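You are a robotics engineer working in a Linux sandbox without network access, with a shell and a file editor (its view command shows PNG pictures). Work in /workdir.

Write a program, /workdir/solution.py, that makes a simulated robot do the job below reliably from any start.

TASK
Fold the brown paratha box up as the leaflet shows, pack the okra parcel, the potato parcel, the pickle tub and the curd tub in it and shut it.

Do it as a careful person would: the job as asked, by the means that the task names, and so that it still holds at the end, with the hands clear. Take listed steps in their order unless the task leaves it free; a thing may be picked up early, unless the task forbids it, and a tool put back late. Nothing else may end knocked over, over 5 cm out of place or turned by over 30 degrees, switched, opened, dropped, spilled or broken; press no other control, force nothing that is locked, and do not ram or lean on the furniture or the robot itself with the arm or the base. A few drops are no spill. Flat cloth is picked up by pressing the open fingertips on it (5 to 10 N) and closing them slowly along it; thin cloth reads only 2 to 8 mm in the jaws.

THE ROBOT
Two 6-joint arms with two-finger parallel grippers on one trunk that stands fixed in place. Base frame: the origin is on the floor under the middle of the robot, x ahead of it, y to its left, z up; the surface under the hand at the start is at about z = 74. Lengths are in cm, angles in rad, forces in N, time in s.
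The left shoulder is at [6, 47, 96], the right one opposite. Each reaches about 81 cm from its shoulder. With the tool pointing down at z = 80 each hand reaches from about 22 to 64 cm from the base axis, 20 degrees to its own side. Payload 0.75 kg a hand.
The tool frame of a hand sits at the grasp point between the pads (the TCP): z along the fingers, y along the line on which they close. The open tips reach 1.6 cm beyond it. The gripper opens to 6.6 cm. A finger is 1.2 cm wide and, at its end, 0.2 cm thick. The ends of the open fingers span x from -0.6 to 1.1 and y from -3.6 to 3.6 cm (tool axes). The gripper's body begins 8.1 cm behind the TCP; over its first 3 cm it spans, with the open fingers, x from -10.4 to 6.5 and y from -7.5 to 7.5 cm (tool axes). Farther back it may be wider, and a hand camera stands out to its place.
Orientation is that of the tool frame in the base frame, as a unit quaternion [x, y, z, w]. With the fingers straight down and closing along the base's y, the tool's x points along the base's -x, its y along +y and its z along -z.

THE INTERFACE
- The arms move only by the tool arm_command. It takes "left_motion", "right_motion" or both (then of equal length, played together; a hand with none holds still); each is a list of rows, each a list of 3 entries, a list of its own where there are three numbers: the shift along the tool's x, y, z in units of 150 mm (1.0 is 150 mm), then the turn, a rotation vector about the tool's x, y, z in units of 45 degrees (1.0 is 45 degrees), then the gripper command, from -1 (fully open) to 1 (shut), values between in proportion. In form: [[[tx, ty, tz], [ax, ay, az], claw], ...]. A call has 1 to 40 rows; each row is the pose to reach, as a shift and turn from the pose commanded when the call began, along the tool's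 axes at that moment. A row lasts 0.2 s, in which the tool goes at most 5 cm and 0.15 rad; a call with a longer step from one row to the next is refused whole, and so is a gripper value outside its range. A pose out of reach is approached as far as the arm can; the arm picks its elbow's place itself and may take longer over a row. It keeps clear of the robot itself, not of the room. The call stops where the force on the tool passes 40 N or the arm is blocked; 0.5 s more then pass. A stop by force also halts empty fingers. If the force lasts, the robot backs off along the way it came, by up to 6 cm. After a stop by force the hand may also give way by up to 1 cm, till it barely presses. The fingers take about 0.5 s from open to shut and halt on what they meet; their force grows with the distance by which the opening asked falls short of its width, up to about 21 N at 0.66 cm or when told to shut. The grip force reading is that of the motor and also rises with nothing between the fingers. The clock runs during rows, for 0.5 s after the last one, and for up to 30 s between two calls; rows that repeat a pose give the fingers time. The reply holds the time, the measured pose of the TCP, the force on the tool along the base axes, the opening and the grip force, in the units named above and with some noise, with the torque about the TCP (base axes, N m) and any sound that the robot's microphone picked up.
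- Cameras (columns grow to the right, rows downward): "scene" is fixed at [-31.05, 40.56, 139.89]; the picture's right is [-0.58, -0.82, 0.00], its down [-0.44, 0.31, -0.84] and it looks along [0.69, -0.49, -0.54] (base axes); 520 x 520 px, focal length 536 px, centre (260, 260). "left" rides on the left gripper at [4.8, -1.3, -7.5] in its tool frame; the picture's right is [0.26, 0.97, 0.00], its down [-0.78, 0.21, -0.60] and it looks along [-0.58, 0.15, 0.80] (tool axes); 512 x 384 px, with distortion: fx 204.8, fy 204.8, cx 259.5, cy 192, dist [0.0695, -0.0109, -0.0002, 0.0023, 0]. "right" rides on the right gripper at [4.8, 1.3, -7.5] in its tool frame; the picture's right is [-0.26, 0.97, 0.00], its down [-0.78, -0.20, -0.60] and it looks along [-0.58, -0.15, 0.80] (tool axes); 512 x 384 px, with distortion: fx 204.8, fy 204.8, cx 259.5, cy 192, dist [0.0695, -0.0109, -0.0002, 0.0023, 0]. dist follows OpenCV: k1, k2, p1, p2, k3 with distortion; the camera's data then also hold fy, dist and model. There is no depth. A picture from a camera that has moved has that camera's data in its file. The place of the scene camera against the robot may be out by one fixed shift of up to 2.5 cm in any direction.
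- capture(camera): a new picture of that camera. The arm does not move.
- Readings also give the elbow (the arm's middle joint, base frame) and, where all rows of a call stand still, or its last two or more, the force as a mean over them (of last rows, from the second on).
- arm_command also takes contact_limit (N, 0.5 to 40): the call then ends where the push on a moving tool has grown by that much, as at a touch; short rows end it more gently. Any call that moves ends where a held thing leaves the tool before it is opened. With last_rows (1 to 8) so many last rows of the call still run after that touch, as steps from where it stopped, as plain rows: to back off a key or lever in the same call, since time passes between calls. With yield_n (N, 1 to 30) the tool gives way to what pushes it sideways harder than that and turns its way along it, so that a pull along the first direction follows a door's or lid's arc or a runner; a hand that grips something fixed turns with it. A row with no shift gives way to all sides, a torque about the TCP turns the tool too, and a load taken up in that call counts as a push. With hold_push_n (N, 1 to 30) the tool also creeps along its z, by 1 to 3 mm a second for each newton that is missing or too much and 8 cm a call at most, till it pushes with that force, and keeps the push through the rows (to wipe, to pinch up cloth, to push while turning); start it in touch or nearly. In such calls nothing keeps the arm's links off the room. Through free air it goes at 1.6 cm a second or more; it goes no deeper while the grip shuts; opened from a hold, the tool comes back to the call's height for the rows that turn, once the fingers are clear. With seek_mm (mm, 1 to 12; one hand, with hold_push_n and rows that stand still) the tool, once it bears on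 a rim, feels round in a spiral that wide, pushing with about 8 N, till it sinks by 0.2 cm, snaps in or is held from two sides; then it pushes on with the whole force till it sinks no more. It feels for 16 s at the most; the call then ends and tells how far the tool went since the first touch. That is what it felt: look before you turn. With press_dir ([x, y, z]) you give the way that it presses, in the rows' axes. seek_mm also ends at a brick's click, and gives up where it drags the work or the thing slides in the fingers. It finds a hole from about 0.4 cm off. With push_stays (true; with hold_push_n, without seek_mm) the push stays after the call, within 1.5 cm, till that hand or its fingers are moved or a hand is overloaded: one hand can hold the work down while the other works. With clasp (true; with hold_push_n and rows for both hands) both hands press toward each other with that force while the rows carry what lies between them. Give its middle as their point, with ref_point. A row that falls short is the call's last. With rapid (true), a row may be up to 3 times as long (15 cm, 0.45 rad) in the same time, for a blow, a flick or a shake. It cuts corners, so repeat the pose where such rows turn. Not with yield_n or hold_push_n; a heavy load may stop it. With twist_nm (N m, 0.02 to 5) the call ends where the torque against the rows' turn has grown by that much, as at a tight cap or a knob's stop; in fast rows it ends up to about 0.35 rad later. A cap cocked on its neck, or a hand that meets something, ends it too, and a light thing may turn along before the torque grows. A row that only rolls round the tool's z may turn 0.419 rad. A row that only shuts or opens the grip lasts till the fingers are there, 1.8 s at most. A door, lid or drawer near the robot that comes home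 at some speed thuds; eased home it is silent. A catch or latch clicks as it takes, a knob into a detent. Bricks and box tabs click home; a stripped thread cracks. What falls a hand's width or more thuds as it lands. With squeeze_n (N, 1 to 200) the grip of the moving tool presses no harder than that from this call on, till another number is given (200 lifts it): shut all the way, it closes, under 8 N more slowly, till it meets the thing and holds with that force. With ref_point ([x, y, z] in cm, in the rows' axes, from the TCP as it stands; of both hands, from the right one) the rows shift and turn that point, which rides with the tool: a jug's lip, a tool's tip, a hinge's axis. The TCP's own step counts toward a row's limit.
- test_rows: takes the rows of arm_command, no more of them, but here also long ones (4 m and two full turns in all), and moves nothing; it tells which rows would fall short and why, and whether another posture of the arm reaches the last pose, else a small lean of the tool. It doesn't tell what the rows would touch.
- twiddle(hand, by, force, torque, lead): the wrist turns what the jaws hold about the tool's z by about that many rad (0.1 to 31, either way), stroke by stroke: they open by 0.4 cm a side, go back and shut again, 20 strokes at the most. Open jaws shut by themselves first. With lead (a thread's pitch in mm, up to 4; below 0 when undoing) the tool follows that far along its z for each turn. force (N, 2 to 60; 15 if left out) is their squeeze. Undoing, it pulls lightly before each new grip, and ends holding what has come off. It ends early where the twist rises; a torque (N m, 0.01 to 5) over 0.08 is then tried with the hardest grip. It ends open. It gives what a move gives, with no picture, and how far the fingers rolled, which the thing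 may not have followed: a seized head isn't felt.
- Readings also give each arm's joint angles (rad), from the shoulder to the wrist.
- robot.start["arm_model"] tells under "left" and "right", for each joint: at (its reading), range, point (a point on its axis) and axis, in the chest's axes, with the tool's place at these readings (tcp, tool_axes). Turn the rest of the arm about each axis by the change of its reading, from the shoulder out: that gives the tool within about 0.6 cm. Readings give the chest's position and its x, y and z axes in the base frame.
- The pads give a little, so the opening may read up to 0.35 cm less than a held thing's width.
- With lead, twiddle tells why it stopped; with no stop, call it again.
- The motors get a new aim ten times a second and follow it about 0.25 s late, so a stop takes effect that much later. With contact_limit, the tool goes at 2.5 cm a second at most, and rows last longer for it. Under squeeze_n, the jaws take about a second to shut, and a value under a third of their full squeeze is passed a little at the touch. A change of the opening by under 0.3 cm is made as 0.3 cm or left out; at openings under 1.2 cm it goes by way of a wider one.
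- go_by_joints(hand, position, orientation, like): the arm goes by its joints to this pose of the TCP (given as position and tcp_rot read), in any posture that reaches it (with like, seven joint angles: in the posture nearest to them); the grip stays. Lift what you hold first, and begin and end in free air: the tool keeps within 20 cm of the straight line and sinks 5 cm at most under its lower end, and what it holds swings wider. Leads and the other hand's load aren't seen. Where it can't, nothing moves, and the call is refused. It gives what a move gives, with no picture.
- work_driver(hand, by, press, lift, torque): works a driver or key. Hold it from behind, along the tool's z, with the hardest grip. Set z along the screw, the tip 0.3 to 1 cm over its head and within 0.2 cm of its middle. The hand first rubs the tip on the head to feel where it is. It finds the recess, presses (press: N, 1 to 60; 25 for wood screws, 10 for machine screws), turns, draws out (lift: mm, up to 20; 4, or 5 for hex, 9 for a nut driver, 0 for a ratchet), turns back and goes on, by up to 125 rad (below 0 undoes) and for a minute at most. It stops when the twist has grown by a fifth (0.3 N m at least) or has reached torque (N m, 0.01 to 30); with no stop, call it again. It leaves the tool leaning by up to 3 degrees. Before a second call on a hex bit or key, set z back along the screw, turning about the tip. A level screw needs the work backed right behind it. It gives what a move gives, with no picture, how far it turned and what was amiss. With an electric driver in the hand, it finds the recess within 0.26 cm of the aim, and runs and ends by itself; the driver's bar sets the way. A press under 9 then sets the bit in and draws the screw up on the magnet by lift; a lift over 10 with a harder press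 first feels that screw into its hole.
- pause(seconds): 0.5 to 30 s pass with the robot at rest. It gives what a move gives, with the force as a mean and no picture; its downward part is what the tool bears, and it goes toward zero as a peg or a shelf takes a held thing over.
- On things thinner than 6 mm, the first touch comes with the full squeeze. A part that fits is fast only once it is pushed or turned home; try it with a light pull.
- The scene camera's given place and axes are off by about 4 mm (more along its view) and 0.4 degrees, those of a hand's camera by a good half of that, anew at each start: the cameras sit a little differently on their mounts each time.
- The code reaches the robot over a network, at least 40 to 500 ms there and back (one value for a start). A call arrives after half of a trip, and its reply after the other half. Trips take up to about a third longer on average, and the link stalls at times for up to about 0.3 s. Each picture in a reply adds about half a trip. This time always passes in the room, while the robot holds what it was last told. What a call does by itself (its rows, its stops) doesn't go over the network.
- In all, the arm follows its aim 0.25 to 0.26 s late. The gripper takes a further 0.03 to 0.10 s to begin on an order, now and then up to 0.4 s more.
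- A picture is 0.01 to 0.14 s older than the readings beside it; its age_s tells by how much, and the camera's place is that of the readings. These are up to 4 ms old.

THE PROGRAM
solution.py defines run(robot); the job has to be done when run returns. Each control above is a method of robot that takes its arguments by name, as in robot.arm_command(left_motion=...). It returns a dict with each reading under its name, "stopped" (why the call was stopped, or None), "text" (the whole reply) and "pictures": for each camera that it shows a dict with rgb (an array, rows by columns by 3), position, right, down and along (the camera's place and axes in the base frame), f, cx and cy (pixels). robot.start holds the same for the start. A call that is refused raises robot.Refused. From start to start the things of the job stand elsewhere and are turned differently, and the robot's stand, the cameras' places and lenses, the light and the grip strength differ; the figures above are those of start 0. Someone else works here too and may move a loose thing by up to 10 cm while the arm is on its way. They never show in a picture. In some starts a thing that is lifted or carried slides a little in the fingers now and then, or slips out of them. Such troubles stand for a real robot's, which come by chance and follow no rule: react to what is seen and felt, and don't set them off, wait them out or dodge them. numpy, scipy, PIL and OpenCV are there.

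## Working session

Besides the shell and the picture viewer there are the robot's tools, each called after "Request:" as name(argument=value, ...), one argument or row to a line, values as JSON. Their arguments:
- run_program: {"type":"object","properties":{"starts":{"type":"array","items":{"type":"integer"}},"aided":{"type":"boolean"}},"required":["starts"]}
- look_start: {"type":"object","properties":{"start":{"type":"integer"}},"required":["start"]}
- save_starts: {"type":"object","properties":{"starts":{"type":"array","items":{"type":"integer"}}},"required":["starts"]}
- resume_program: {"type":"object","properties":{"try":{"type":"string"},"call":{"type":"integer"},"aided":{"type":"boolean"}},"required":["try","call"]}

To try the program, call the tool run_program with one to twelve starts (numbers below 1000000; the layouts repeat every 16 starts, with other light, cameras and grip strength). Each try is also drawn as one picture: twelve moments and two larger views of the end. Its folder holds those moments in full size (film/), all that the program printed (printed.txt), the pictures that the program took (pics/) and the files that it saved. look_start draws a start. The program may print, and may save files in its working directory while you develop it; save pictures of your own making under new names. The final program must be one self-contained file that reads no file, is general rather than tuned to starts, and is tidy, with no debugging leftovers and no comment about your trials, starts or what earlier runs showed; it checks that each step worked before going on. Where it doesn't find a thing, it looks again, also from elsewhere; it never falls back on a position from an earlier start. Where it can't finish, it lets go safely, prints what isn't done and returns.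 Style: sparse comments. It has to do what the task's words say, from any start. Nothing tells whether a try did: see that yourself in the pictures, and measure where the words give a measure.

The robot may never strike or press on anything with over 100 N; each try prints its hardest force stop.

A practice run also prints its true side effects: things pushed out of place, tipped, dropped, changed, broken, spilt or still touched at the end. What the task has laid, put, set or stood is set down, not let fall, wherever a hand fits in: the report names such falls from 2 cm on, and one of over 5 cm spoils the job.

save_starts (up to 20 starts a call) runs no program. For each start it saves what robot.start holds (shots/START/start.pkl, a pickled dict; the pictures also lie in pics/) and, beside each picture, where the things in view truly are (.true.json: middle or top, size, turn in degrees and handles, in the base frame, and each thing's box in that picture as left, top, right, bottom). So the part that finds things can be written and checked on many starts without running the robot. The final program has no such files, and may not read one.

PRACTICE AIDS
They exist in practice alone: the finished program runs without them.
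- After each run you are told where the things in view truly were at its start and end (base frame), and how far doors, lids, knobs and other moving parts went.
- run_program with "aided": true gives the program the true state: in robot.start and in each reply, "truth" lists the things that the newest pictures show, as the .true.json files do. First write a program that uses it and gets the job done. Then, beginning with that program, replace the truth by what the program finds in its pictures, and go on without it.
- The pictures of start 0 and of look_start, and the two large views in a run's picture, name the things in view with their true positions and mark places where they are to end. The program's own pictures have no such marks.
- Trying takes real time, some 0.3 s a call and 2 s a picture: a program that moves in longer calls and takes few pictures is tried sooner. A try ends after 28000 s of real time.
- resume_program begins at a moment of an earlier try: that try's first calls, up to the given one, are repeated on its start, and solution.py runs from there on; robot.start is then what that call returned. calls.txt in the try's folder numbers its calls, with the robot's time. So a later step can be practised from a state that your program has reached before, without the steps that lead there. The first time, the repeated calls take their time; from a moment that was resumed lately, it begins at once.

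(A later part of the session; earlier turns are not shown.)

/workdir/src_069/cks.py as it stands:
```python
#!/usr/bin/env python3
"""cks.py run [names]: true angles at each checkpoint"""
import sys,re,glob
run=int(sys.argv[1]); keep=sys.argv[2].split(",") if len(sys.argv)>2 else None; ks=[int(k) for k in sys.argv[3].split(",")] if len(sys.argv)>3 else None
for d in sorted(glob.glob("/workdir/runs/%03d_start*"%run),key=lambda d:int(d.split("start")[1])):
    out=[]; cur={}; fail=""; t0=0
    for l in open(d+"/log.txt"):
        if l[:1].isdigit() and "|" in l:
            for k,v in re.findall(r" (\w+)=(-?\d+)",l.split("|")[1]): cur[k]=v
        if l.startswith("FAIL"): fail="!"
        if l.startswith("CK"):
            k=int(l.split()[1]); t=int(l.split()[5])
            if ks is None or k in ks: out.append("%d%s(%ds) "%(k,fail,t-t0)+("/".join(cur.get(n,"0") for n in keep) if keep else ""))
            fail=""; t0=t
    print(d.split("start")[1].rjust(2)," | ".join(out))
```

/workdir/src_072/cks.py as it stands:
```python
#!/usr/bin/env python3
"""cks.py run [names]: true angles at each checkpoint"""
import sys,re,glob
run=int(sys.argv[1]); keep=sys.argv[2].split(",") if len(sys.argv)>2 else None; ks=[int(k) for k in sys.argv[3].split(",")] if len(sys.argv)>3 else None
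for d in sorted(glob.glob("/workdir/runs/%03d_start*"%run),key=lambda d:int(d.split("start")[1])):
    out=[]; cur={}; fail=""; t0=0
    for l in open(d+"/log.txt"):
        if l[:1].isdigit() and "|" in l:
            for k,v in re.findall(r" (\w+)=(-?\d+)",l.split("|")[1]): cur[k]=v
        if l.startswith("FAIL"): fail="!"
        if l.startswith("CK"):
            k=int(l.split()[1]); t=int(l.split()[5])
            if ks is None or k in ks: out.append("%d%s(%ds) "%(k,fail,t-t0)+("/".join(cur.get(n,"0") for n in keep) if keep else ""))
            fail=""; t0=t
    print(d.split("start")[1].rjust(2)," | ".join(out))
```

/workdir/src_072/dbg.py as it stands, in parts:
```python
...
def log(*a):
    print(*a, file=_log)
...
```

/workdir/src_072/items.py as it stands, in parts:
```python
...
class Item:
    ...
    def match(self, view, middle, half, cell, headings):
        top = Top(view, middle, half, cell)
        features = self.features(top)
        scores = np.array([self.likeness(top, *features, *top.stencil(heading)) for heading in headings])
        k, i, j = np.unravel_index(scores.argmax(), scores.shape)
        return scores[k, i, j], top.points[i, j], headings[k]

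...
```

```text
truly, at the start (base frame, cm): brown paratha box middle [42.5, -11.5, 74.1], turned 164.0 degrees; okra parcel middle [57.1, 20.8, 75.7], turned 146.0 degrees; brown paratha box inside top [42.5, -11.6, 74.2], turned 164.0 degrees; potato parcel middle [51.4, 24.6, 75.7], turned 148.0 degrees; pickle tub middle [50.6, 10.4, 76.0], turned 147.0 degrees; curd tub middle [44.6, 14.4, 76.0], turned 147.0 degrees; order tray middle [51.7, 18.7, 74.8], turned 147.0 degrees; brown paratha box right side middle [30.7, -8.2, 74.1], turned to 0.0 degrees (shut 90.0, open 0.0); brown paratha box right front ear middle [34.2, 3.9, 74.1], turned to -0.0 degrees (shut 90.0, open 0.0); brown paratha box right back ear middle [27.4, -20.3, 74.1], turned to 0.0 degrees (shut 90.0, open 0.0); brown paratha box front wall middle [45.9, 0.6, 74.1], turned to -0.0 degrees (shut 90.0, open 0.0); brown paratha box wall top middle [46.6, 3.3, 74.1], turned to -0.0 degrees (shut 90.0, open 0.0); brown paratha box inner wall middle [47.4, 6.0, 74.1], turned to -0.0 degrees (shut 90.0, open 0.0); brown paratha box back wall middle [39.1, -23.6, 74.1], turned to 0.0 degrees (shut 90.0, open 0.0); okra tiffin tier middle [47.3, 67.5, 76.4], turned -90.0 degrees; brown paratha box left side middle [54.3, -14.8, 74.1], turned to 0.0 degrees (shut 90.0, open 0.0)
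truly, at the end (base frame, cm): brown paratha box middle [36.0, -25.4, 74.1], turned -159.0 degrees; okra parcel middle [37.8, -31.0, 75.4], turned -68.0 degrees; brown paratha box inside top [36.0, -25.5, 74.2], turned -159.0 degrees; potato parcel middle [36.1, -25.6, 75.4], turned -69.0 degrees; pickle tub middle [37.1, -19.0, 75.6], turned 141.0 degrees; curd tub middle [30.2, -21.9, 75.6], turned 140.0 degrees; brown paratha box inner wall middle [30.9, -12.0, 78.0], turned to 88.9 degrees (shut 90.0, open 0.0); brown paratha box front wall middle [31.6, -13.7, 74.8], turned to 14.6 degrees (shut 90.0, open 0.0); brown paratha box wall top middle [30.6, -11.2, 75.5], turned to 10.4 degrees (shut 90.0, open 0.0); brown paratha box right side middle [24.6, -29.7, 74.1], turned to 0.8 degrees (shut 90.0, open 0.0); brown paratha box right front ear middle [20.1, -17.9, 74.2], turned to 0.4 degrees (shut 90.0, open 0.0); brown paratha box left side middle [45.0, -22.0, 76.7], turned to 89.1 degrees (shut 90.0, open 0.0); brown paratha box left front ear middle [41.7, -10.0, 76.7], turned to -24.2 degrees (shut 90.0, open 0.0); brown paratha box back wall middle [40.4, -37.0, 75.0], turned to 19.6 degrees (shut 90.0, open 0.0); brown paratha box right back ear middle [29.0, -41.4, 74.1], turned to 0.3 degrees (shut 90.0, open 0.0); brown paratha box left back ear middle [50.4, -33.0, 76.7], turned to -25.2 degrees (shut 90.0, open 0.0)
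truly, parts that move: brown paratha box right side turns from 90 (shut) to 0 (open) degrees: 0 at the start, 0 to 1.1 on the way, 0.8 at the end; brown paratha box right front ear turns from 90 (shut) to 0 (open) degrees: -0 at the start, -0 to 1.3 on the way, 0.4 at the end; brown paratha box right back ear turns from 90 (shut) to 0 (open) degrees: 0 at the start, 0 to 0.7 on the way, 0.3 at the end; brown paratha box front wall turns from 90 (shut) to 0 (open) degrees: -0 at the start, -0.2 to 89.7 on the way, 14.6 at the end; brown paratha box wall top turns from 90 (shut) to 0 (open) degrees: -0 at the start, -0.5 to 24.6 on the way, 10.4 at the end; brown paratha box inner wall turns from 90 (shut) to 0 (open) degrees: -0 at the start, -0.7 to 156.2 on the way, 88.9 at the end; brown paratha box back wall turns from 90 (shut) to 0 (open) degrees: 0 at the start, -0.5 to 20.1 on the way, 19.6 at the end; brown paratha box left side turns from 90 (shut) to 0 (open) degrees: 0 at the start, 0 to 156 on the way, 89.1 at the end

start 26: the program ran to its end; ended at 2007 s after 1390 calls; force stops 19, the hardest at 51 N; side effects: none; picture: runs/072_start26/film.png
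truly, at the start (base frame, cm): brown paratha box middle [33.1, -27.6, 74.1], turned 152.0 degrees; okra parcel middle [41.5, 15.8, 75.6], turned -102.0 degrees; brown paratha box inside top [33.1, -27.7, 74.2], turned 152.0 degrees; potato parcel middle [40.1, 9.2, 75.6], turned -100.0 degrees; pickle tub middle [53.6, 13.6, 75.8], turned -101.0 degrees; curd tub middle [52.1, 6.5, 75.8], turned -101.0 degrees; order tray middle [45.5, 11.6, 74.6], turned -101.0 degrees; brown paratha box front wall middle [39.0, -16.5, 74.1], turned to -0.0 degrees (shut 90.0, open 0.0); brown paratha box left front ear middle [49.8, -22.1, 74.1], turned to -0.0 degrees (shut 90.0, open 0.0); brown paratha box left side middle [43.9, -33.3, 74.1], turned to 0.0 degrees (shut 90.0, open 0.0); brown paratha box wall top middle [40.4, -14.0, 74.1], turned to -0.0 degrees (shut 90.0, open 0.0); brown paratha box inner wall middle [41.7, -11.5, 74.1], turned to -0.0 degrees (shut 90.0, open 0.0); leaflet middle [64.9, -34.0, 87.3], turned -104.0 degrees; brown paratha box right front ear middle [28.3, -10.7, 74.1], turned to -0.0 degrees (shut 90.0, open 0.0); brown paratha box right side middle [22.4, -21.9, 74.1], turned to 0.0 degrees (shut 90.0, open 0.0); brown paratha box back wall middle [27.3, -38.7, 74.1], turned to -0.0 degrees (shut 90.0, open 0.0)
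truly, at the end (base frame, cm): brown paratha box middle [40.5, -24.4, 74.1], turned 164.0 degrees; okra parcel middle [38.8, -30.0, 75.4], turned 74.0 degrees; brown paratha box inside top [40.4, -24.5, 74.2], turned 164.0 degrees; potato parcel middle [40.4, -24.4, 75.4], turned 74.0 degrees; pickle tub middle [45.7, -19.9, 75.6], turned -77.0 degrees; curd tub middle [38.5, -18.1, 75.6], turned -134.0 degrees; brown paratha box inner wall middle [44.0, -11.8, 77.0], turned to 94.1 degrees (shut 90.0, open 0.0); brown paratha box front wall middle [43.8, -12.4, 74.7], turned to 13.6 degrees (shut 90.0, open 0.0); brown paratha box wall top middle [44.5, -9.8, 75.5], turned to 42.5 degrees (shut 90.0, open 0.0); brown paratha box right side middle [28.7, -21.1, 74.4], turned to 7.2 degrees (shut 90.0, open 0.0); brown paratha box right front ear middle [32.2, -9.0, 74.5], turned to 0.7 degrees (shut 90.0, open 0.0); brown paratha box left side middle [49.7, -27.0, 76.7], turned to 89.4 degrees (shut 90.0, open 0.0); brown paratha box left front ear middle [54.1, -15.3, 76.7], turned to -20.9 degrees (shut 90.0, open 0.0); brown paratha box back wall middle [37.1, -36.4, 74.9], turned to 17.1 degrees (shut 90.0, open 0.0); brown paratha box right back ear middle [25.4, -33.2, 74.4], turned to -0.0 degrees (shut 90.0, open 0.0); brown paratha box left back ear middle [47.1, -39.1, 76.7], turned to -15.0 degrees (shut 90.0, open 0.0)
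truly, parts that move: brown paratha box front wall turns from 90 (shut) to 0 (open) degrees: -0 at the start, -0.6 to 93.9 on the way, 13.6 at the end; brown paratha box left front ear turns from 90 (shut) to 0 (open) degrees: -0 at the start, -50.9 to -0 on the way, -20.9 at the end; brown paratha box left side turns from 90 (shut) to 0 (open) degrees: 0 at the start, 0 to 155.5 on the way, 89.4 at the end; brown paratha box wall top turns from 90 (shut) to 0 (open) degrees: -0 at the start, -0 to 75 on the way, 42.5 at the end; brown paratha box inner wall turns from 90 (shut) to 0 (open) degrees: -0 at the start, -0.6 to 156 on the way, 94.1 at the end; brown paratha box right front ear turns from 90 (shut) to 0 (open) degrees: -0 at the start, -0.2 to 1.3 on the way, 0.7 at the end; brown paratha box right side turns from 90 (shut) to 0 (open) degrees: 0 at the start, -0.1 to 7.5 on the way, 7.2 at the end; brown paratha box back wall turns from 90 (shut) to 0 (open) degrees: -0 at the start, -0.6 to 19.2 on the way, 17.1 at the end

start 29: the program ran to its end; ended at 1706 s after 1060 calls; force stops 0; side effects: none; picture: runs/072_start29/film.png
truly, at the start (base frame, cm): brown paratha box middle [39.3, -15.7, 74.1], turned -170.0 degrees; okra parcel middle [36.0, 13.5, 75.7], turned -9.0 degrees; brown paratha box inside top [39.3, -15.8, 74.2], turned -170.0 degrees; potato parcel middle [42.7, 12.6, 75.7], turned -7.0 degrees; pickle tub middle [37.4, 25.7, 75.8], turned -8.0 degrees; curd tub middle [44.6, 24.8, 75.8], turned -8.0 degrees; brown paratha box right front ear middle [25.2, -5.2, 74.1], turned to -0.0 degrees (shut 90.0, open 0.0); brown paratha box front wall middle [37.2, -3.3, 74.1], turned to 0.1 degrees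 (shut 90.0, open 0.0); brown paratha box wall top middle [36.7, -0.5, 74.1], turned to -0.1 degrees (shut 90.0, open 0.0); order tray middle [40.0, 17.8, 74.8], turned -8.0 degrees; brown paratha box inner wall middle [36.3, 2.3, 74.1], turned to -0.1 degrees (shut 90.0, open 0.0); brown paratha box right side middle [27.2, -17.7, 74.1], turned to -0.0 degrees (shut 90.0, open 0.0); brown paratha box left front ear middle [49.2, -1.2, 74.1], turned to -0.0 degrees (shut 90.0, open 0.0); brown paratha box right back ear middle [29.3, -30.0, 74.1], turned to -0.0 degrees (shut 90.0, open 0.0); brown paratha box left side middle [51.3, -13.7, 74.1], turned to 0.0 degrees (shut 90.0, open 0.0); brown paratha box back wall middle [41.4, -28.1, 74.1], turned to 0.0 degrees (shut 90.0, open 0.0)
truly, at the end (base frame, cm): brown paratha box inside top [34.3, -26.6, 74.2], turned -160.0 degrees; brown paratha box right back ear middle [31.1, -37.9, 76.7], turned to 89.6 degrees (shut 90.0, open 0.0); brown paratha box back wall middle [37.7, -35.9, 76.7], turned to 87.7 degrees (shut 90.0, open 0.0); brown paratha box right lid wing middle [25.6, -29.8, 77.1], turned to 88.6 degrees (shut 90.0, open 0.0); brown paratha box right side middle [25.2, -29.7, 76.7], turned to 89.3 degrees (shut 90.0, open 0.0); brown paratha box lid middle [34.5, -27.0, 79.2], turned to 92.7 degrees (shut 90.0, open 0.0); order tray middle [39.5, 17.5, 74.6], turned -10.0 degrees; brown paratha box left side middle [43.3, -23.2, 76.7], turned to 89.6 degrees (shut 90.0, open 0.0); brown paratha box wall top middle [31.0, -17.3, 79.3], turned to 85.9 degrees (shut 90.0, open 0.0); okra tiffin tier middle [42.3, 67.5, 76.4], turned -90.0 degrees; brown paratha box lid flap middle [31.2, -17.9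, 77.0], turned to 87.2 degrees (shut 90.0, open 0.0); brown paratha box inner wall middle [31.1, -17.5, 76.8], turned to 93.3 degrees (shut 90.0, open 0.0); brown paratha box front wall middle [30.9, -17.1, 76.7], turned to 89.5 degrees (shut 90.0, open 0.0)
truly, parts that move: brown paratha box right front ear turns from 90 (shut) to 0 (open) degrees: -0 at the start, -56.5 to 129 on the way, 89.6 at the end; brown paratha box front wall turns from 90 (shut) to 0 (open) degrees: 0.1 at the start, -3.8 to 90.5 on the way, 89.5 at the end; brown paratha box wall top turns from 90 (shut) to 0 (open) degrees: -0.1 at the start, -0.1 to 88.6 on the way, 85.9 at the end; brown paratha box inner wall turns from 90 (shut) to 0 (open) degrees: -0.1 at the start, -0.1 to 153.6 on the way, 93.3 at the end; brown paratha box right side turns from 90 (shut) to 0 (open) degrees: -0 at the start, -0 to 156.9 on the way, 89.3 at the end; brown paratha box left front ear turns from 90 (shut) to 0 (open) degrees: -0 at the start, -59.8 to 133 on the way, 89.6 at the end; brown paratha box right back ear turns from 90 (shut) to 0 (open) degrees: -0 at the start, -56.5 to 170.9 on the way, 89.6 at the end; brown paratha box left side turns from 90 (shut) to 0 (open) degrees: 0 at the start, 0 to 158 on the way, 89.6 at the end
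```

```bash
cd /workdir/src; ./cks.py 072; cat f7.py f8.py folds.py
```

```text
24 1(80s)  | 2!(420s)  | 3!(120s)  | 4(160s)  | 5(38s)  | 6!(368s)  | 7!(526s)  | 8(84s)  | 9(41s)  | 10(228s) 
26 1(70s)  | 2!(430s)  | 3!(116s)  | 4(141s)  | 5(56s)  | 6!(339s)  | 7(500s)  | 8(83s)  | 9(44s)  | 10(228s) 
28 1(66s)  | 2!(432s)  | 3!(114s)  | 4(94s)  | 5(37s)  | 6!(319s)  | 7!(393s)  | 8!(22s)  | 9!(0s)  | 10!(0s)  | 11!(0s) 
29 1(77s)  | 2(368s)  | 3(117s)  | 4(103s)  | 5(44s)  | 6(94s)  | 7(493s)  | 8(47s)  | 9(63s)  | 10(242s)  | 11(58s) 
30 1(78s)  | 2(280s)  | 3(115s)  | 4(79s)  | 5(40s)  | 6(85s)  | 7!(515s)  | 8(56s)  | 9(39s)  | 10(209s)  | 11(59s) 
31 1(74s)  | 2(264s)  | 3(115s)  | 4(102s)  | 5(38s)  | 6(84s)  | 7!(336s)  | 8(42s)  | 9(60s)  | 10(213s)  | 11(58s) 
32 1(80s)  | 2(272s)  | 3(135s)  | 4(145s)  | 5(45s)  | 6(104s)  | 7(399s)  | 8(43s)  | 9(68s)  | 10(353s)  | 11(64s) 
34 1(81s)  | 2(244s)  | 3(117s)  | 4(148s)  | 5(45s)  | 6(93s)  | 7(420s)  | 8(58s)  | 9(44s)  | 10(156s)  | 11(58s) 
35 1(74s)  | 2!(434s)  | 3(146s)  | 4(152s)  | 5(45s)  | 6(293s)  | 7!(524s)  | 8!(136s)  | 9(58s)  | 10(209s) 
36 1(80s)  | 2!(421s)  | 3!(120s)  | 4(107s)  | 5(45s)  | 6!(310s)  | 7!(527s)  | 8(66s)  | 9(65s)  | 10(341s) 
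37 1(98s)  | 2!(423s)  | 3!(131s)  | 4(118s)  | 5(50s)  | 6!(393s)  | 7!(539s)  | 8!(18s)  | 9!(231s) 
38 1(85s)  | 2!(313s)  | 3!(217s)  | 4(108s)  | 5(46s)  | 6!(346s)  | 7!(408s)  | 8!(23s)  | 9!(42s)  | 10!(0s)  | 11!(0s) 
import sys,re,glob,collections
rows=[]
for run in sys.argv[1].split(","):
  for d in sorted(glob.glob("/workdir/runs/%03d_start*"%int(run))):
    L=open(d+"/log.txt").read().split("\n"); ck=0
    for i,l in enumerate(L):
        if l.startswith("CK"): ck=int(l.split()[1])
        m=re.match(r"TAKE (\d+) (.*) rest 0 inside (\S+) depth (\S+) skew (\S+) first (\S+) (\S+) (\S+)",l)
        if m:
            sh="".join(w[0] for w in m[2].split())
            ang=lambda l:float((re.findall(r" %s=(-?\d+)(?: |$)"%sh,l)+["0"])[0])
            r0=ang(L[i-1]); last=r0;peak=0
            for j in range(i+1,len(L)):
                if L[j][:1].isdigit(): last=ang(L[j]); peak=max(peak,last)
                if re.match("SEE|BALK|TAKE|CK",L[j]): break
            rows.append((d.split("start")[1],m[1],ck,sh,float(m[3]),float(m[4]),m[6],m[7],m[8],r0,peak,last))
for ckset in ((1,3),(6,)):
  print(ckset)
  for col in (6,7,8):
    c=collections.defaultdict(list)
    for r in rows:
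        if r[2] in ckset: c[r[col]].append(r[11]>7)
    print({k:"%d/%d"%(sum(v),len(v)) for k,v in sorted(c.items())})
  c=collections.defaultdict(list)
  for r in rows:
    if r[2] in ckset: c[r[6:9]].append(r[10])
  for k,v in sorted(c.items()): print(k,[int(x) for x in v])
import sys,re,glob,collections,numpy as np
num=lambda s:np.array([float(v) for v in re.findall(r"-?\d+\.?\d*(?:e-?\d+)?",s)])
for run in sys.argv[1].split(","):
  for d in sorted(glob.glob("/workdir/runs/%03d_start*"%int(run))):
    if sys.argv[2]!="all" and d.split("start")[1] not in sys.argv[2].split(","): continue
    L=open(d+"/log.txt").read().split("\n"); ck=0
    for i,l in enumerate(L):
        if l.startswith("CK"): ck=int(l.split()[1])
        m=re.match(r"TAKE (\d+) (.*) rest 0 inside (\S+) depth (\S+) skew (\S+)( first (\S+) (\S+) (\S+))?",l)
        if m and m[9] in (None,"0") and str(ck) in sys.argv[3].split(","):
            sh="".join(w[0] for w in m[2].split())
            ang=lambda l:float((re.findall(r" %s=(-?\d+)(?: |$)"%sh,l)+["0"])[0])
            peak=0
            for j in range(i+1,len(L)):
                if L[j][:1].isdigit(): peak=max(peak,ang(L[j]))
                if re.match("SEE|BALK|TAKE|CK",L[j]): break
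            k=0
            while re.match(r"\d+ t\S+ \w 1 ",L[i-2-k]): k+=1
            P=lambda l:re.search(r"err \[(.*?)\] \[(.*?)\] F \[(.*?)\] gap (\S+) (\S+)",l)
            g,g0,g1=P(L[i-1]),P(L[i-2]),P(L[i+1])
            print(d.split("start")[1],m[1],sh,"k",m[5],"sq",m[8],"steps",k,"in",m[3],"d",m[4],"F0",num(g0[3]).round(),"F",num(g[3]).round(),"rot",num(g[2]),"gap",g0[4],g[4],g[5],"then",g1[4],g1[5],"peak",int(peak))
#!/usr/bin/env python3
"""folds.py run starts step: one line per fold stroke"""
import sys,re,glob
run=int(sys.argv[1]); ks=[int(k) for k in sys.argv[3].split(",")]
for d in sorted(glob.glob("/workdir/runs/%03d_start*"%run),key=lambda d:int(d.split("start")[1])):
    s=d.split("start")[1]
    if sys.argv[2]!="all" and s not in sys.argv[2].split(","): continue
    ck=0; out=[]; cur=None; L=open(d+"/log.txt").read().split("\n")
    for i,l in enumerate(L):
        if l.startswith("CK"): ck=int(l.split()[1])
        if ck not in ks: continue
        if l.startswith("BALK"): out.append("BALK"+l.split()[1])
        m=re.match(r"TAKE (\d+) (.*) rest (\d+) inside (\S+) depth (\S+) skew (\S+)",l)
        if m:
            sh="".join(w[0] for w in m[2].split()); 
            ang=lambda l:float((re.findall(r" %s=(-?\d+)(?: |$)"%sh,l)+["0"])[0])
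            r0=ang(L[i-1]); peak=0; to="-"
            for j in range(i+1,len(L)):
                if L[j].startswith("BEND"): to=L[j].split()[-1]
                if L[j][:1].isdigit(): peak=max(peak,ang(L[j])); last=ang(L[j])
                if re.match("SEE|BALK|TAKE|CK",L[j]): break
            out.append("%s@%s[k%s i%s d%s] %s/%.0f>%s/%.0f>%.0f"%(sh,m[1],m[6],m[4],m[5],m[3],r0,to,peak,last))
    print("==",s," | ".join(out))
```

```bash
cd /workdir/src; sed -i 's/ first (\\S+) (\\S+) (\\S+)",l)/ first (\\S+) (\\S+)()",l)/' f7.py; sed -i 's/( first (\\S+) (\\S+) (\\S+))?/( first (\\S+) (\\S+)())?/; s/m\[9\] in (None,"0") and //; s/"sq",m\[8\]/"sq",m[7],m[8]/' f8.py; python3 f7.py 072; python3 f8.py 072 24,36,37 1 | cut -c1-170
```

```text
(1, 3)
{'4.5': '15/68', '6.5': '16/79'}
{'0.004': '15/64', '0.012': '16/83'}
{'': '31/147'}
('4.5', '0.004', '') [0, 0, 45, 4, 54, 0, 5, 5, 5, 5, 5, 0, 0, 5, 0, 0, 50, 8, 0, 51, 0, 0, 0, 8, 38, 0, 0, 0, 0, 0, 0]
('4.5', '0.012', '') [6, 0, 4, 0, 0, 0, 0, 5, 54, 52, 0, 0, 8, 0, 6, 6, 51, 53, 2, 2, 52, 38, 0, 0, 0, 0, 0, 0, 0, 0, 0, 0, 0, 0, 0, 5, 18]
('6.5', '0.004', '') [56, 0, 0, 0, 0, 0, 0, 0, 5, 5, 47, 5, 5, 0, 56, 41, 0, 49, 42, 4, 41, 0, 48, 0, 0, 0, 0, 0, 0, 0, 0, 0, 0]
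('6.5', '0.012', '') [0, 0, 0, 0, 0, 0, 0, 0, 0, 0, 5, 5, 5, 5, 5, 0, 0, 16, 0, 0, 5, 42, 3, 0, 0, 41, 0, 2, 50, 0, 0, 0, 0, 0, 0, 0, 38, 0, 0, 0, 0, 43, 5, 5, 48, 43]
(6,)
{'4.5': '10/76', '6.5': '17/78'}
{'0.004': '19/84', '0.012': '8/70'}
{'': '27/154'}
('4.5', '0.004', '') [50, 1, 1, 1, 0, 0, 0, 1, 50, 0, 0, 9, 0, 3, 1, 0, 50, 0, 0, 0, 0, 3, 3, 2, 2, 5, 51, 0, 0, 0, 6, 51, 1, 0, 0, 0, 0, 2, 0]
('4.5', '0.012', '') [1, 1, 1, 0, 56, 1, 0, 0, 0, 48, 3, 1, 0, 5, 7, 0, 0, 0, 0, 0, 0, 50, 0, 0, 0, 0, 0, 0, 0, 0, 0, 0, 0, 0, 2, 2, 50]
('6.5', '0.004', '') [1, 51, 0, 0, 0, 0, 46, 1, 1, 0, 0, 0, 61, 1, 2, 53, 50, 0, 0, 0, 1, 3, 3, 3, 3, 48, 55, 52, 50, 15, 55, 0, 0, 0, 0, 47, 0, 0, 51, 0, 0, 2, 2, 2, 2]
('6.5', '0.012', '') [1, 5, 0, 0, 7, 51, 0, 0, 0, 0, 1, 0, 0, 1, 3, 3, 0, 0, 0, 51, 51, 0, 0, 6, 0, 0, 0, 52, 0, 0, 0, 2, 2]
24 67 ls k 0 sq 4.5 0.012 steps 5 in 1.3 d 0.24 F0 [ 7.  3. 12.] F [-2. -3. 14.] rot [-0.6  0.5 -0.3] gap 6.47 6.44 3.7 then 4.99 0.1 peak 6
24 96 ls k 0 sq 6.5 0.004 steps 4 in 1.3 d 0.24 F0 [ 5.  2. 12.] F [ 5.  2. 15.] rot [-0.5  0.3 -0.1] gap 6.47 6.44 8.6 then 5.81 7.0 peak 56
24 154 rs k 0 sq 6.5 0.012 steps 5 in 0.7 d 0.19 F0 [-5. -3. 24.] F [-0.  1. 23.] rot [-0.7  0.2  0.6] gap 6.51 5.89 0.1 then 6.59 0.4 peak 0
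24 166 rs k 0 sq 6.5 0.004 steps 2 in 0.8 d 0.23 F0 [-5. -4. 22.] F [-2. -1. 22.] rot [-0.7  0.4  1. ] gap 6.55 5.93 0.0 then 6.55 0.6 peak 0
24 178 rs k -10 sq 6.5 0.004 steps 2 in 0.9 d 0.25 F0 [-5. -3. 20.] F [-3. -1. 24.] rot [-0.4  0.5  0.2] gap 6.55 6.04 0.1 then 6.55 0.1 peak 0
24 194 rs k 10 sq 4.5 0.004 steps 4 in 0.8 d 0.23 F0 [-4. -3. 21.] F [-0.  2. 21.] rot [-0.4 -0.   0.4] gap 6.51 5.97 0.0 then 6.4 0.0 peak 0
24 207 rs k -10 sq 6.5 0.012 steps 3 in 0.9 d 0.28 F0 [-5. -4. 20.] F [-2. -3. 20.] rot [-0.6  0.2  0.4] gap 6.51 6.01 2.1 then 6.47 0.1 peak 0
24 221 rs k 0 sq 6.5 0.012 steps 4 in 0.8 d 0.21 F0 [-4. -5. 21.] F [-4. -5. 22.] rot [-0.7  0.5  0.3] gap 6.47 5.97 0.0 then 6.47 1.0 peak 0
24 233 rs k 0 sq 6.5 0.012 steps 2 in 0.6 d 0.24 F0 [-6. -5. 21.] F [-2. -2. 24.] rot [-0.6  0.3  0.2] gap 6.47 5.77 0.1 then 6.47 0.1 peak 0
24 246 rs k -10 sq 6.5 0.012 steps 3 in 0.7 d 0.24 F0 [-5. -4. 24.] F [-3. -2. 22.] rot [-0.4  0.4  0.1] gap 6.47 5.81 0.1 then 6.47 1.1 peak 0
24 263 rs k 10 sq 6.5 0.012 steps 5 in 0.7 d 0.17 F0 [-4. -2. 22.] F [-1. -0. 21.] rot [-0.4  0.2  0.4] gap 6.44 5.81 0.0 then 6.51 0.4 peak 0
24 276 rs k -10 sq 6.5 0.012 steps 3 in 0.7 d 0.26 F0 [-6. -4. 22.] F [-3. -3. 22.] rot [-0.6  0.2  0.5] gap 6.51 5.89 0.0 then 6.51 0.2 peak 0
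24 288 rs k 0 sq 6.5 0.004 steps 2 in 0.7 d 0.26 F0 [-5. -4. 21.] F [-2. -1. 21.] rot [-0.7  0.4  0.7] gap 6.51 5.89 0.0 then 6.47 0.0 peak 0
24 300 rs k 0 sq 4.5 0.004 steps 2 in 0.9 d 0.25 F0 [-4. -2. 20.] F [-3. -0. 21.] rot [-0.6  0.3  0.8] gap 6.51 6.01 0.1 then 6.55 0.7 peak 0
24 314 rs k -10 sq 6.5 0.012 steps 4 in 0.8 d 0.24 F0 [-5. -6. 24.] F [-3. -5. 25.] rot [-0.8  0.3  0.2] gap 6.47 5.97 0.1 then 6.47 0.7 peak 0
24 330 rs k 10 sq 4.5 0.012 steps 5 in 0.7 d 0.19 F0 [-2.  0. 22.] F [ 0.  3. 21.] rot [-0.5  0.1  0.7] gap 6.44 5.81 0.1 then 6.51 1.3 peak 0
24 342 rs k 0 sq 6.5 0.004 steps 2 in 0.7 d 0.21 F0 [-4. -0. 22.] F [-2. -1. 21.] rot [-0.4  0.4  0.7] gap 6.47 5.85 0.0 then 6.55 1.1 peak 0
24 356 rs k -10 sq 6.5 0.012 steps 2 in 0.9 d 0.25 F0 [-5. -5. 22.] F [-4. -4. 22.] rot [-0.8  0.6  0.4] gap 6.55 6.04 0.1 then 6.51 0.1 peak 0
36 57 ls k 10 sq 4.5 0.012 steps 4 in 1.2 d 0.29 F0 [8. 4. 9.] F [ 8.  4. 10.] rot [-0.3 -0.1  0.1] gap 6.58 6.33 9.3 then 5.24 0.1 peak 0
36 71 ls k 0 sq 6.5 0.004 steps 3 in 1.3 d 0.35 F0 [ 5.  2. 10.] F [ 7.  1. 12.] rot [-0.4  0.3 -0.3] gap 6.46 6.44 8.6 then 5.98 6.7 peak 48
36 133 rs k 0 sq 6.5 0.012 steps 4 in 0.9 d 0.19 F0 [-7. -3. 24.] F [-3. -0. 24.] rot [-0.5  0.4  0.9] gap 6.42 6.07 0.1 then 6.53 1.7 peak 0
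36 147 rs k 0 sq 4.5 0.004 steps 4 in 0.9 d 0.13 F0 [-11.  -5.  29.] F [-2. -1. 28.] rot [-0.5  0.6  0.4] gap 6.39 6.03 0.1 then 6.58 1.5 peak 0
36 163 rs k 0 sq 6.5 0.012 steps 5 in 0.9 d 0.14 F0 [-10.  -5.  29.] F [-2. -1. 30.] rot [-0.2  0.5  0.4] gap 6.44 6.05 0.1 then 6.51 1.4 peak 0
36 178 rs k -10 sq 6.5 0.004 steps 3 in 1.0 d 0.18 F0 [-7. -4. 24.] F [-0. -2. 27.] rot [-0.4  0.6  0.1] gap 6.42 6.1 0.1 then 6.51 0.9 peak 0
36 191 rs k 10 sq 4.5 0.004 steps 3 in 0.8 d 0.15 F0 [-10.  -5.  24.] F [-1. -0. 24.] rot [-0.7  0.7  1. ] gap 6.42 5.91 0.9 then 6.44 0.0 peak 0
36 203 rs k 0 sq 6.5 0.004 steps 2 in 1.0 d 0.22 F0 [-8. -3. 22.] F [-3. -2. 28.] rot [-0.6  0.7  0.8] gap 6.55 6.1 0.0 then 6.55 2.1 peak 0
36 215 rs k 0 sq 4.5 0.012 steps 2 in 0.8 d 0.18 F0 [-7. -4. 23.] F [-1.  0. 28.] rot [-0.5  0.6  0.8] gap 6.53 5.96 4.2 then 4.81 0.0 peak 0
36 229 rs k 0 sq 4.5 0.004 steps 3 in 0.7 d 0.18 F0 [-5. -1. 21.] F [ 1.  2. 18.] rot [-0.2  0.3  0.6] gap 6.46 5.89 0.9 then 6.49 0.0 peak 0
36 242 rs k -10 sq 6.5 0.004 steps 3 in 1.0 d 0.15 F0 [-7. -3. 23.] F [-3. -2. 23.] rot [-0.5  0.6  0.3] gap 6.49 6.14 6.6 then 4.95 0.1 peak 0
36 258 rs k -10 sq 6.5 0.012 steps 5 in 0.9 d 0.13 F0 [-11.  -4.  25.] F [-2. -1. 26.] rot [-0.5  0.7  0.5] gap 6.37 6.03 0.1 then 6.58 1.7 peak 0
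36 273 rs k 10 sq 4.5 0.012 steps 3 in 0.7 d 0.14 F0 [-9. -4. 24.] F [-2. -1. 19.] rot [-0.7  0.6  0.7] gap 6.53 5.87 1.0 then 6.51 0.7 peak 0
36 284 rs k 10 sq 4.5 0.004 steps 1 in 1.1 d 0.14 F0 [-6. -3. 21.] F [-6. -3. 24.] rot [-0.8  1.2  1.5] gap 6.53 6.28 5.9 then 4.97 0.0 peak 0
36 298 rs k 20 sq 6.5 0.012 steps 3 in 1.0 d 0.12 F0 [-8. -4. 22.] F [-1.  2. 26.] rot [-0.8  0.7  0.4] gap 6.39 6.12 6.3 then 5.08 0.0 peak 0
36 311 rs k 0 sq 6.5 0.004 steps 2 in 1.0 d 0.16 F0 [-7. -2. 22.] F [-2.  0. 22.] rot [-0.5  0.8  0.5] gap 6.44 6.1 0.0 then 6.55 1.8 peak 0
36 326 rs k 0 sq 6.5 0.012 steps 3 in 0.8 d 0.18 F0 [-6. -3. 20.] F [-1. -0. 19.] rot [-0.3  0.3  0.6] gap 6.44 5.91 0.5 then 6.51 1.0 peak 0
37 52 rs k 0 sq 4.5 0.012 steps 2 in 0.7 d 0.08 F0 [-7. -1. 22.] F [ 1.  1. 23.] rot [-0.1  0.2  0.1] gap 6.53 5.89 0.2 then 6.58 2.3 peak 0
37 64 rs k -10 sq 4.5 0.012 steps 2 in 1.1 d 0.08 F0 [-7. -2. 23.] F [ 1. -1. 26.] rot [-0.1  0.5 -0. ] gap 6.43 6.25 2.9 then 5.14 0.0 peak 0
37 79 rs k -20 sq 4.5 0.012 steps 4 in 0.9 d 0.11 F0 [-9. -4. 24.] F [ 1. -1. 22.] rot [0.  0.2 0.3] gap 6.38 6.04 0.1 then 6.6 0.6 peak 0
37 93 rs k -10 sq 6.5 0.012 steps 4 in 0.8 d 0.08 F0 [-7. -2. 23.] F [ 1.  2. 20.] rot [0.1 0.1 0.3] gap 6.5 5.92 0.4 then 6.53 1.5 peak 0
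37 106 rs k -20 sq 6.5 0.004 steps 3 in 1.0 d 0.08 F0 [-9. -3. 24.] F [-1. -0. 20.] rot [-0.   0.4 -0.1] gap 6.54 6.13 4.9 then 4.89 0.1 peak 0
37 121 rs k -20 sq 6.5 0.012 steps 2 in 1.0 d 0.13 F0 [-8. -3. 23.] F [ 1. -2. 27.] rot [-0.1  0.5  0.4] gap 6.4 6.13 5.6 then 4.98 0.1 peak 0
37 136 rs k -20 sq 6.5 0.004 steps 4 in 1.0 d 0.11 F0 [-9. -4. 24.] F [ 2. -1. 22.] rot [0.1 0.1 0.6] gap 6.43 6.1 0.2 then 6.5 0.0 peak 0
37 148 rs k -20 sq 4.5 0.012 steps 2 in 1.2 d 0.09 F0 [-8. -4. 24.] F [-1. -0. 28.] rot [ 0.2  0.6 -0.3] gap 6.43 6.31 5.8 then 5.07 0.0 peak 0
37 170 rs k 0 sq 4.5 0.012 steps 2 in 0.9 d 0.10 F0 [-6. -2. 22.] F [-1. -0. 24.] rot [-0.3  0.3  0.3] gap 6.48 6.06 7.8 then 4.79 0.0 peak 0
37 185 rs k 0 sq 6.5 0.004 steps 2 in 0.9 d 0.09 F0 [-6. -2. 23.] F [ 3.  2. 27.] rot [-0.   0.2  0.2] gap 6.42 6.08 5.6 then 4.95 0.1 peak 0
37 201 rs k -10 sq 4.5 0.012 steps 3 in 0.8 d 0.08 F0 [-8. -2. 22.] F [ 2.  1. 19.] rot [-0.2  0.3  0.1] gap 6.43 5.92 0.4 then 6.58 2.3 peak 0
37 213 rs k 0 sq 6.5 0.012 steps 2 in 0.8 d 0.09 F0 [-6. -1. 20.] F [ 2.  2. 24.] rot [-0.1  0.2  0.4] gap 6.43 5.94 3.8 then 4.63 0.1 peak 0
37 226 rs k 0 sq 4.5 0.012 steps 2 in 1.0 d 0.10 F0 [-6. -2. 21.] F [ 2.  2. 23.] rot [-0.1  0.3  0.1] gap 6.51 6.1 4.7 then 4.99 0.1 peak 0
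37 239 rs k 0 sq 6.5 0.012 steps 2 in 0.9 d 0.07 F0 [-6. -3. 25.] F [ 2.  0. 21.] rot [-0.1  0.1  0.1] gap 6.48 6.01 3.7 then 4.72 0.1 peak 0
37 252 rs k 10 sq 4.5 0.004 steps 2 in 0.9 d 0.07 F0 [-9. -2. 26.] F [ 0.  2. 28.] rot [-0.4  0.4  0.1] gap 6.38 6.04 0.0 then 6.34 0.1 peak 0
37 264 rs k -10 sq 6.5 0.004 steps 2 in 1.0 d 0.08 F0 [-7. -3. 22.] F [-0. -1. 23.] rot [-0.1  0.5  0.1] gap 6.46 6.1 3.0 then 4.81 0.1 peak 0
37 278 rs k -20 sq 4.5 0.012 steps 3 in 1.0 d 0.09 F0 [-6. -3. 23.] F [ 1. -1. 21.] rot [0.1 0.2 0.2] gap 6.48 6.1 5.2 then 4.96 0.1 peak 0
37 293 rs k -10 sq 6.5 0.004 steps 2 in 1.3 d 0.09 F0 [-9. -3. 23.] F [-2. -1. 26.] rot [-0.   0.6 -0.1] gap 6.54 6.43 6.0 then 5.26 0.0 peak 0
```

```bash
cd /workdir/src; sed -n '/def take/,/def bend/p' ../src_068/works.py; sed -n '/def bend/,/reached, least = rest/p' ../src_068/works.py | tail -8; sed -n '/^144 /,/^BEND/p' ../runs/072_start24/log.txt | cut -c1-200;  sed -n '/^85 /,/^BEND/p' ../runs/072_start24/log.txt | cut -c1-200; python3 f7.py 068 2>/dev/null | head -0
```

```text
    def take(self, k, rest):
        """Sets the fingers astride the flap; tells how far inside the one stands and how deep the other has the edge."""
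        rig, hand = self.rig, self.hand
        (out, depth), (overhang, rim) = flap_edge(self.width, rest), self.load()
        end = flap_edge(self.width, self.peak)
        gap = min(FULL_GAP, out + max(3.2, 0.5 - end[0] - end[1] * math.tan(math.radians(self.LEAN))))
        lean = -2.2 if depth < 0.9 else 0
        if depth + rim < 1.5:
            self.go(k.pose(1, out + 0.3, depth + 2.5, lean, gap), k.pose(1, out + 0.3, 0.45, lean, gap), within=0.08, squeeze_n=200)
            inside = gap - out - 0.3
        else:
            far = max(out, 0.1) + overhang
            self.go(k.pose(1, far + 0.9, depth + rim + 2.5, lean, gap), k.pose(1, far + 0.9, 0.8, lean, gap), squeeze_n=200)
            self.go(k.pose(1, far - 0.2, 0.6, lean, gap), step=0.45)
            k.point = k.point + (self.tip(k, 1)[0] - far - 0.05) * k.out
            inside = rig.gap(hand) - far
        self.trim = np.zeros(3)
        for force in (4, 12):
            self.bear(k, [k.pose(-1, -inside, 0.17, lean, rig.gap(hand), gap)] * 2, -force * UP)
        if lean < 0:
            lowest = self.tip(k, 1)[1]
            while lean < 1.5 and self.tip(k, 1)[1] < lowest + 0.012:
                lowest, lean = min(lowest, self.tip(k, 1)[1]), lean + 0.25
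                self.bear(k, [k.pose(-1, -inside, 0.17, lean, rig.gap(hand), gap)], -16 * UP)
        if depth < 1.5:
            self.bear(k, [k.pose(-1, -inside, 0.17, lean, inside + out, inside + out - 0.6)] * 3, -18 * UP, squeeze_n=self.FIRST[1])
            k.point = k.point + (self.tip(k, 1)[0] - out + 0.05) * k.out
            if lean < 2 and not rest and self.FIRST[2]:
                self.bear(k, [k.pose(-1, -inside, 0.17, lean - self.FIRST[2], inside + out, inside + out - 0.6)] * 2, -18 * UP)
        if self.tip(k, -1)[1] > 0.9:
            raise Balked
        return -self.tip(k, -1)[0], depth - self.tip(k, 1)[1]

    def bend(self, k, rest, inside, depth):
            gap = span * math.cos(math.radians(slope - lean))
            if angle > 90 + lean:
                gap = (inside * math.sin(math.radians(angle)) + 0.17) / math.sin(math.radians(angle - lean))
            steps.append((angle, k.pose(-1, -inside, 0.17, lean, gap, max(0.01, gap - (0.8 if gentle else 0.35)))))
        if not rest:
            self.bear(k, [way for _, way in steps], -26 * UP - 4 * k.out, step=2, turn=self.FIRST[0], squeeze_n=self.FIRST[1] + 1, carrying=True)
            return 51 if rig.squeeze(self.hand) > 1 else 20
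        reached, least = rest, np.inf
85 t144.2 r 12 at [ 50.31 -19.36  89.59] err [-0.12 -0.    0.04] [-0.1  0.1 -0.1] F [-5.7 -3.  -0.6] gap 6.47 0.2 | [40.7, -15.1, 74.1] -14  ls=6
SEE 86 r3 share 0.99 [ 40.63 -15.24] -14 err [-0.07 -0.14] -0.3 
87 t146.1 r 5 at [ 52.02 -20.04  76.31] err [-0.32 -0.16 -0.24] [-0.1  0.5  0.1] F [-4.  -1.   1.7] gap 6.47 0.1 | [40.7, -15.1, 74.1] -14  ls=6
88 t146.9 r 1 at [ 52.27 -19.81  76.44] err [-0.06  0.07 -0.11] [0.1 0.3 0.2] F [-5.6 -3.5  1.6] gap 6.47 0.1 | [40.7, -15.1, 74.1] -14  ls=6
89 t149.5 r 10 at [ 51.06 -20.1   75.5 ] err [ 0.27 -0.61 -0.24] [-0.3  0.  -0.1] F [7.9 2.7 1.2] gap 6.51 0.6 | [40.6, -15.0, 74.1] -15  ls=6
90 t150.5 r 2 at [ 51.07 -20.05  75.43] err [-0.03 -0.48 -0.17] [-0.4  0.2 -0.5] F [3.1 1.2 5.2] gap 6.44 0.0 | [40.5, -15.0, 74.1] -15  ls=6
91 t151.6 r 2 at [ 51.03 -20.06  75.42] err [-0.03 -0.5  -0.18] [-0.5  0.1 -0.2] F [ 1.1 -0.2  6.5] gap 6.47 0.1 | [40.5, -15.0, 74.1] -15  ls=6
92 t152.4 r 1 at [ 51.04 -20.06  75.38] err [-0.03 -0.5  -0.23] [-0.7 -0.1 -0.2] F [ 3.   1.3 12.9] gap 6.47 0.1 | [40.5, -15.0, 74.1] -15  ls=6
93 t153.2 r 1 at [ 51.04 -20.06  75.38] err [-0.02 -0.5  -0.24] [-0.6  0.2 -0.2] F [ 3.9  1.7 12.7] gap 6.47 0.1 | [40.5, -15.0, 74.1] -15  ls=6
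94 t154.0 r 1 at [ 51.04 -20.06  75.38] err [-0.01 -0.5  -0.26] [-0.6  0.5 -0.2] F [ 3.9  1.8 12.8] gap 6.47 0.1 | [40.5, -15.0, 74.1] -15  ls=6
95 t154.8 r 1 at [ 51.04 -20.06  75.38] err [-0.02 -0.5  -0.27] [-0.6  0.5 -0.1] F [ 5.2  2.2 12. ] gap 6.47 0.1 | [40.5, -15.0, 74.1] -15  ls=6
96 t156.0 r 3 at [ 51.03 -20.06  75.38] err [-0.05 -0.5  -0.27] [-0.5  0.3 -0.1] F [ 5.   2.1 15. ] gap 6.44 8.6 | [40.5, -15.0, 74.1] -15  ls=7
TAKE 96 left side rest 0 inside 1.3 depth 0.24 skew 0 first 6.5 0.004
97 t158.2 r 7 at [ 49.19 -19.55  77.01] err [-0.21 -0.42 -0.24] [-0.7  0.3 -0. ] F [ 8.2  2.8 21. ] gap 5.81 7.0 | [40.5, -15.0, 74.1] -15  ls=56
BEND 97 to 51
```

```bash
cd /workdir/src; python3 - <<'EOF'
import sys,re,glob,collections
for run in (64,65,66,68,72):
  c=collections.defaultdict(list)
  for d in sorted(glob.glob("/workdir/runs/%03d_start*"%int(run))):
    L=open(d+"/log.txt").read().split("\n"); ck=0
    for i,l in enumerate(L):
        m=re.match(r"TAKE (\d+) (.*) rest 0 inside (\S+) depth (\S+) skew (\S+)",l)
        if m:
            sh="".join(w[0] for w in m[2].split())
            ang=lambda l:float((re.findall(r" %s=(-?\d+)(?: |$)"%sh,l)+["0"])[0])
            last=0
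            for j in range(i+1,len(L)):
                if L[j][:1].isdigit(): last=ang(L[j])
                if re.match("SEE|BALK|TAKE|CK",L[j]): break
            c[sh].append(last>7)
  print(run,{k:"%d/%d"%(sum(v),len(v)) for k,v in sorted(c.items())})
EOF
```

```text
64 {'iw': '1/1', 'llw': '1/3', 'ls': '1/1', 'rlw': '1/1', 'rs': '1/1'}
65 {'fw': '10/19', 'iw': '9/21', 'lf': '8/16', 'llw': '10/22', 'ls': '11/16', 'rlw': '5/19', 'rs': '9/27'}Traceback (most recent call last):
  File "<stdin>", line 5, in <module>
FileNotFoundError: [Errno 2] No such file or directory: '/workdir/runs/066_start0/log.txt'
```

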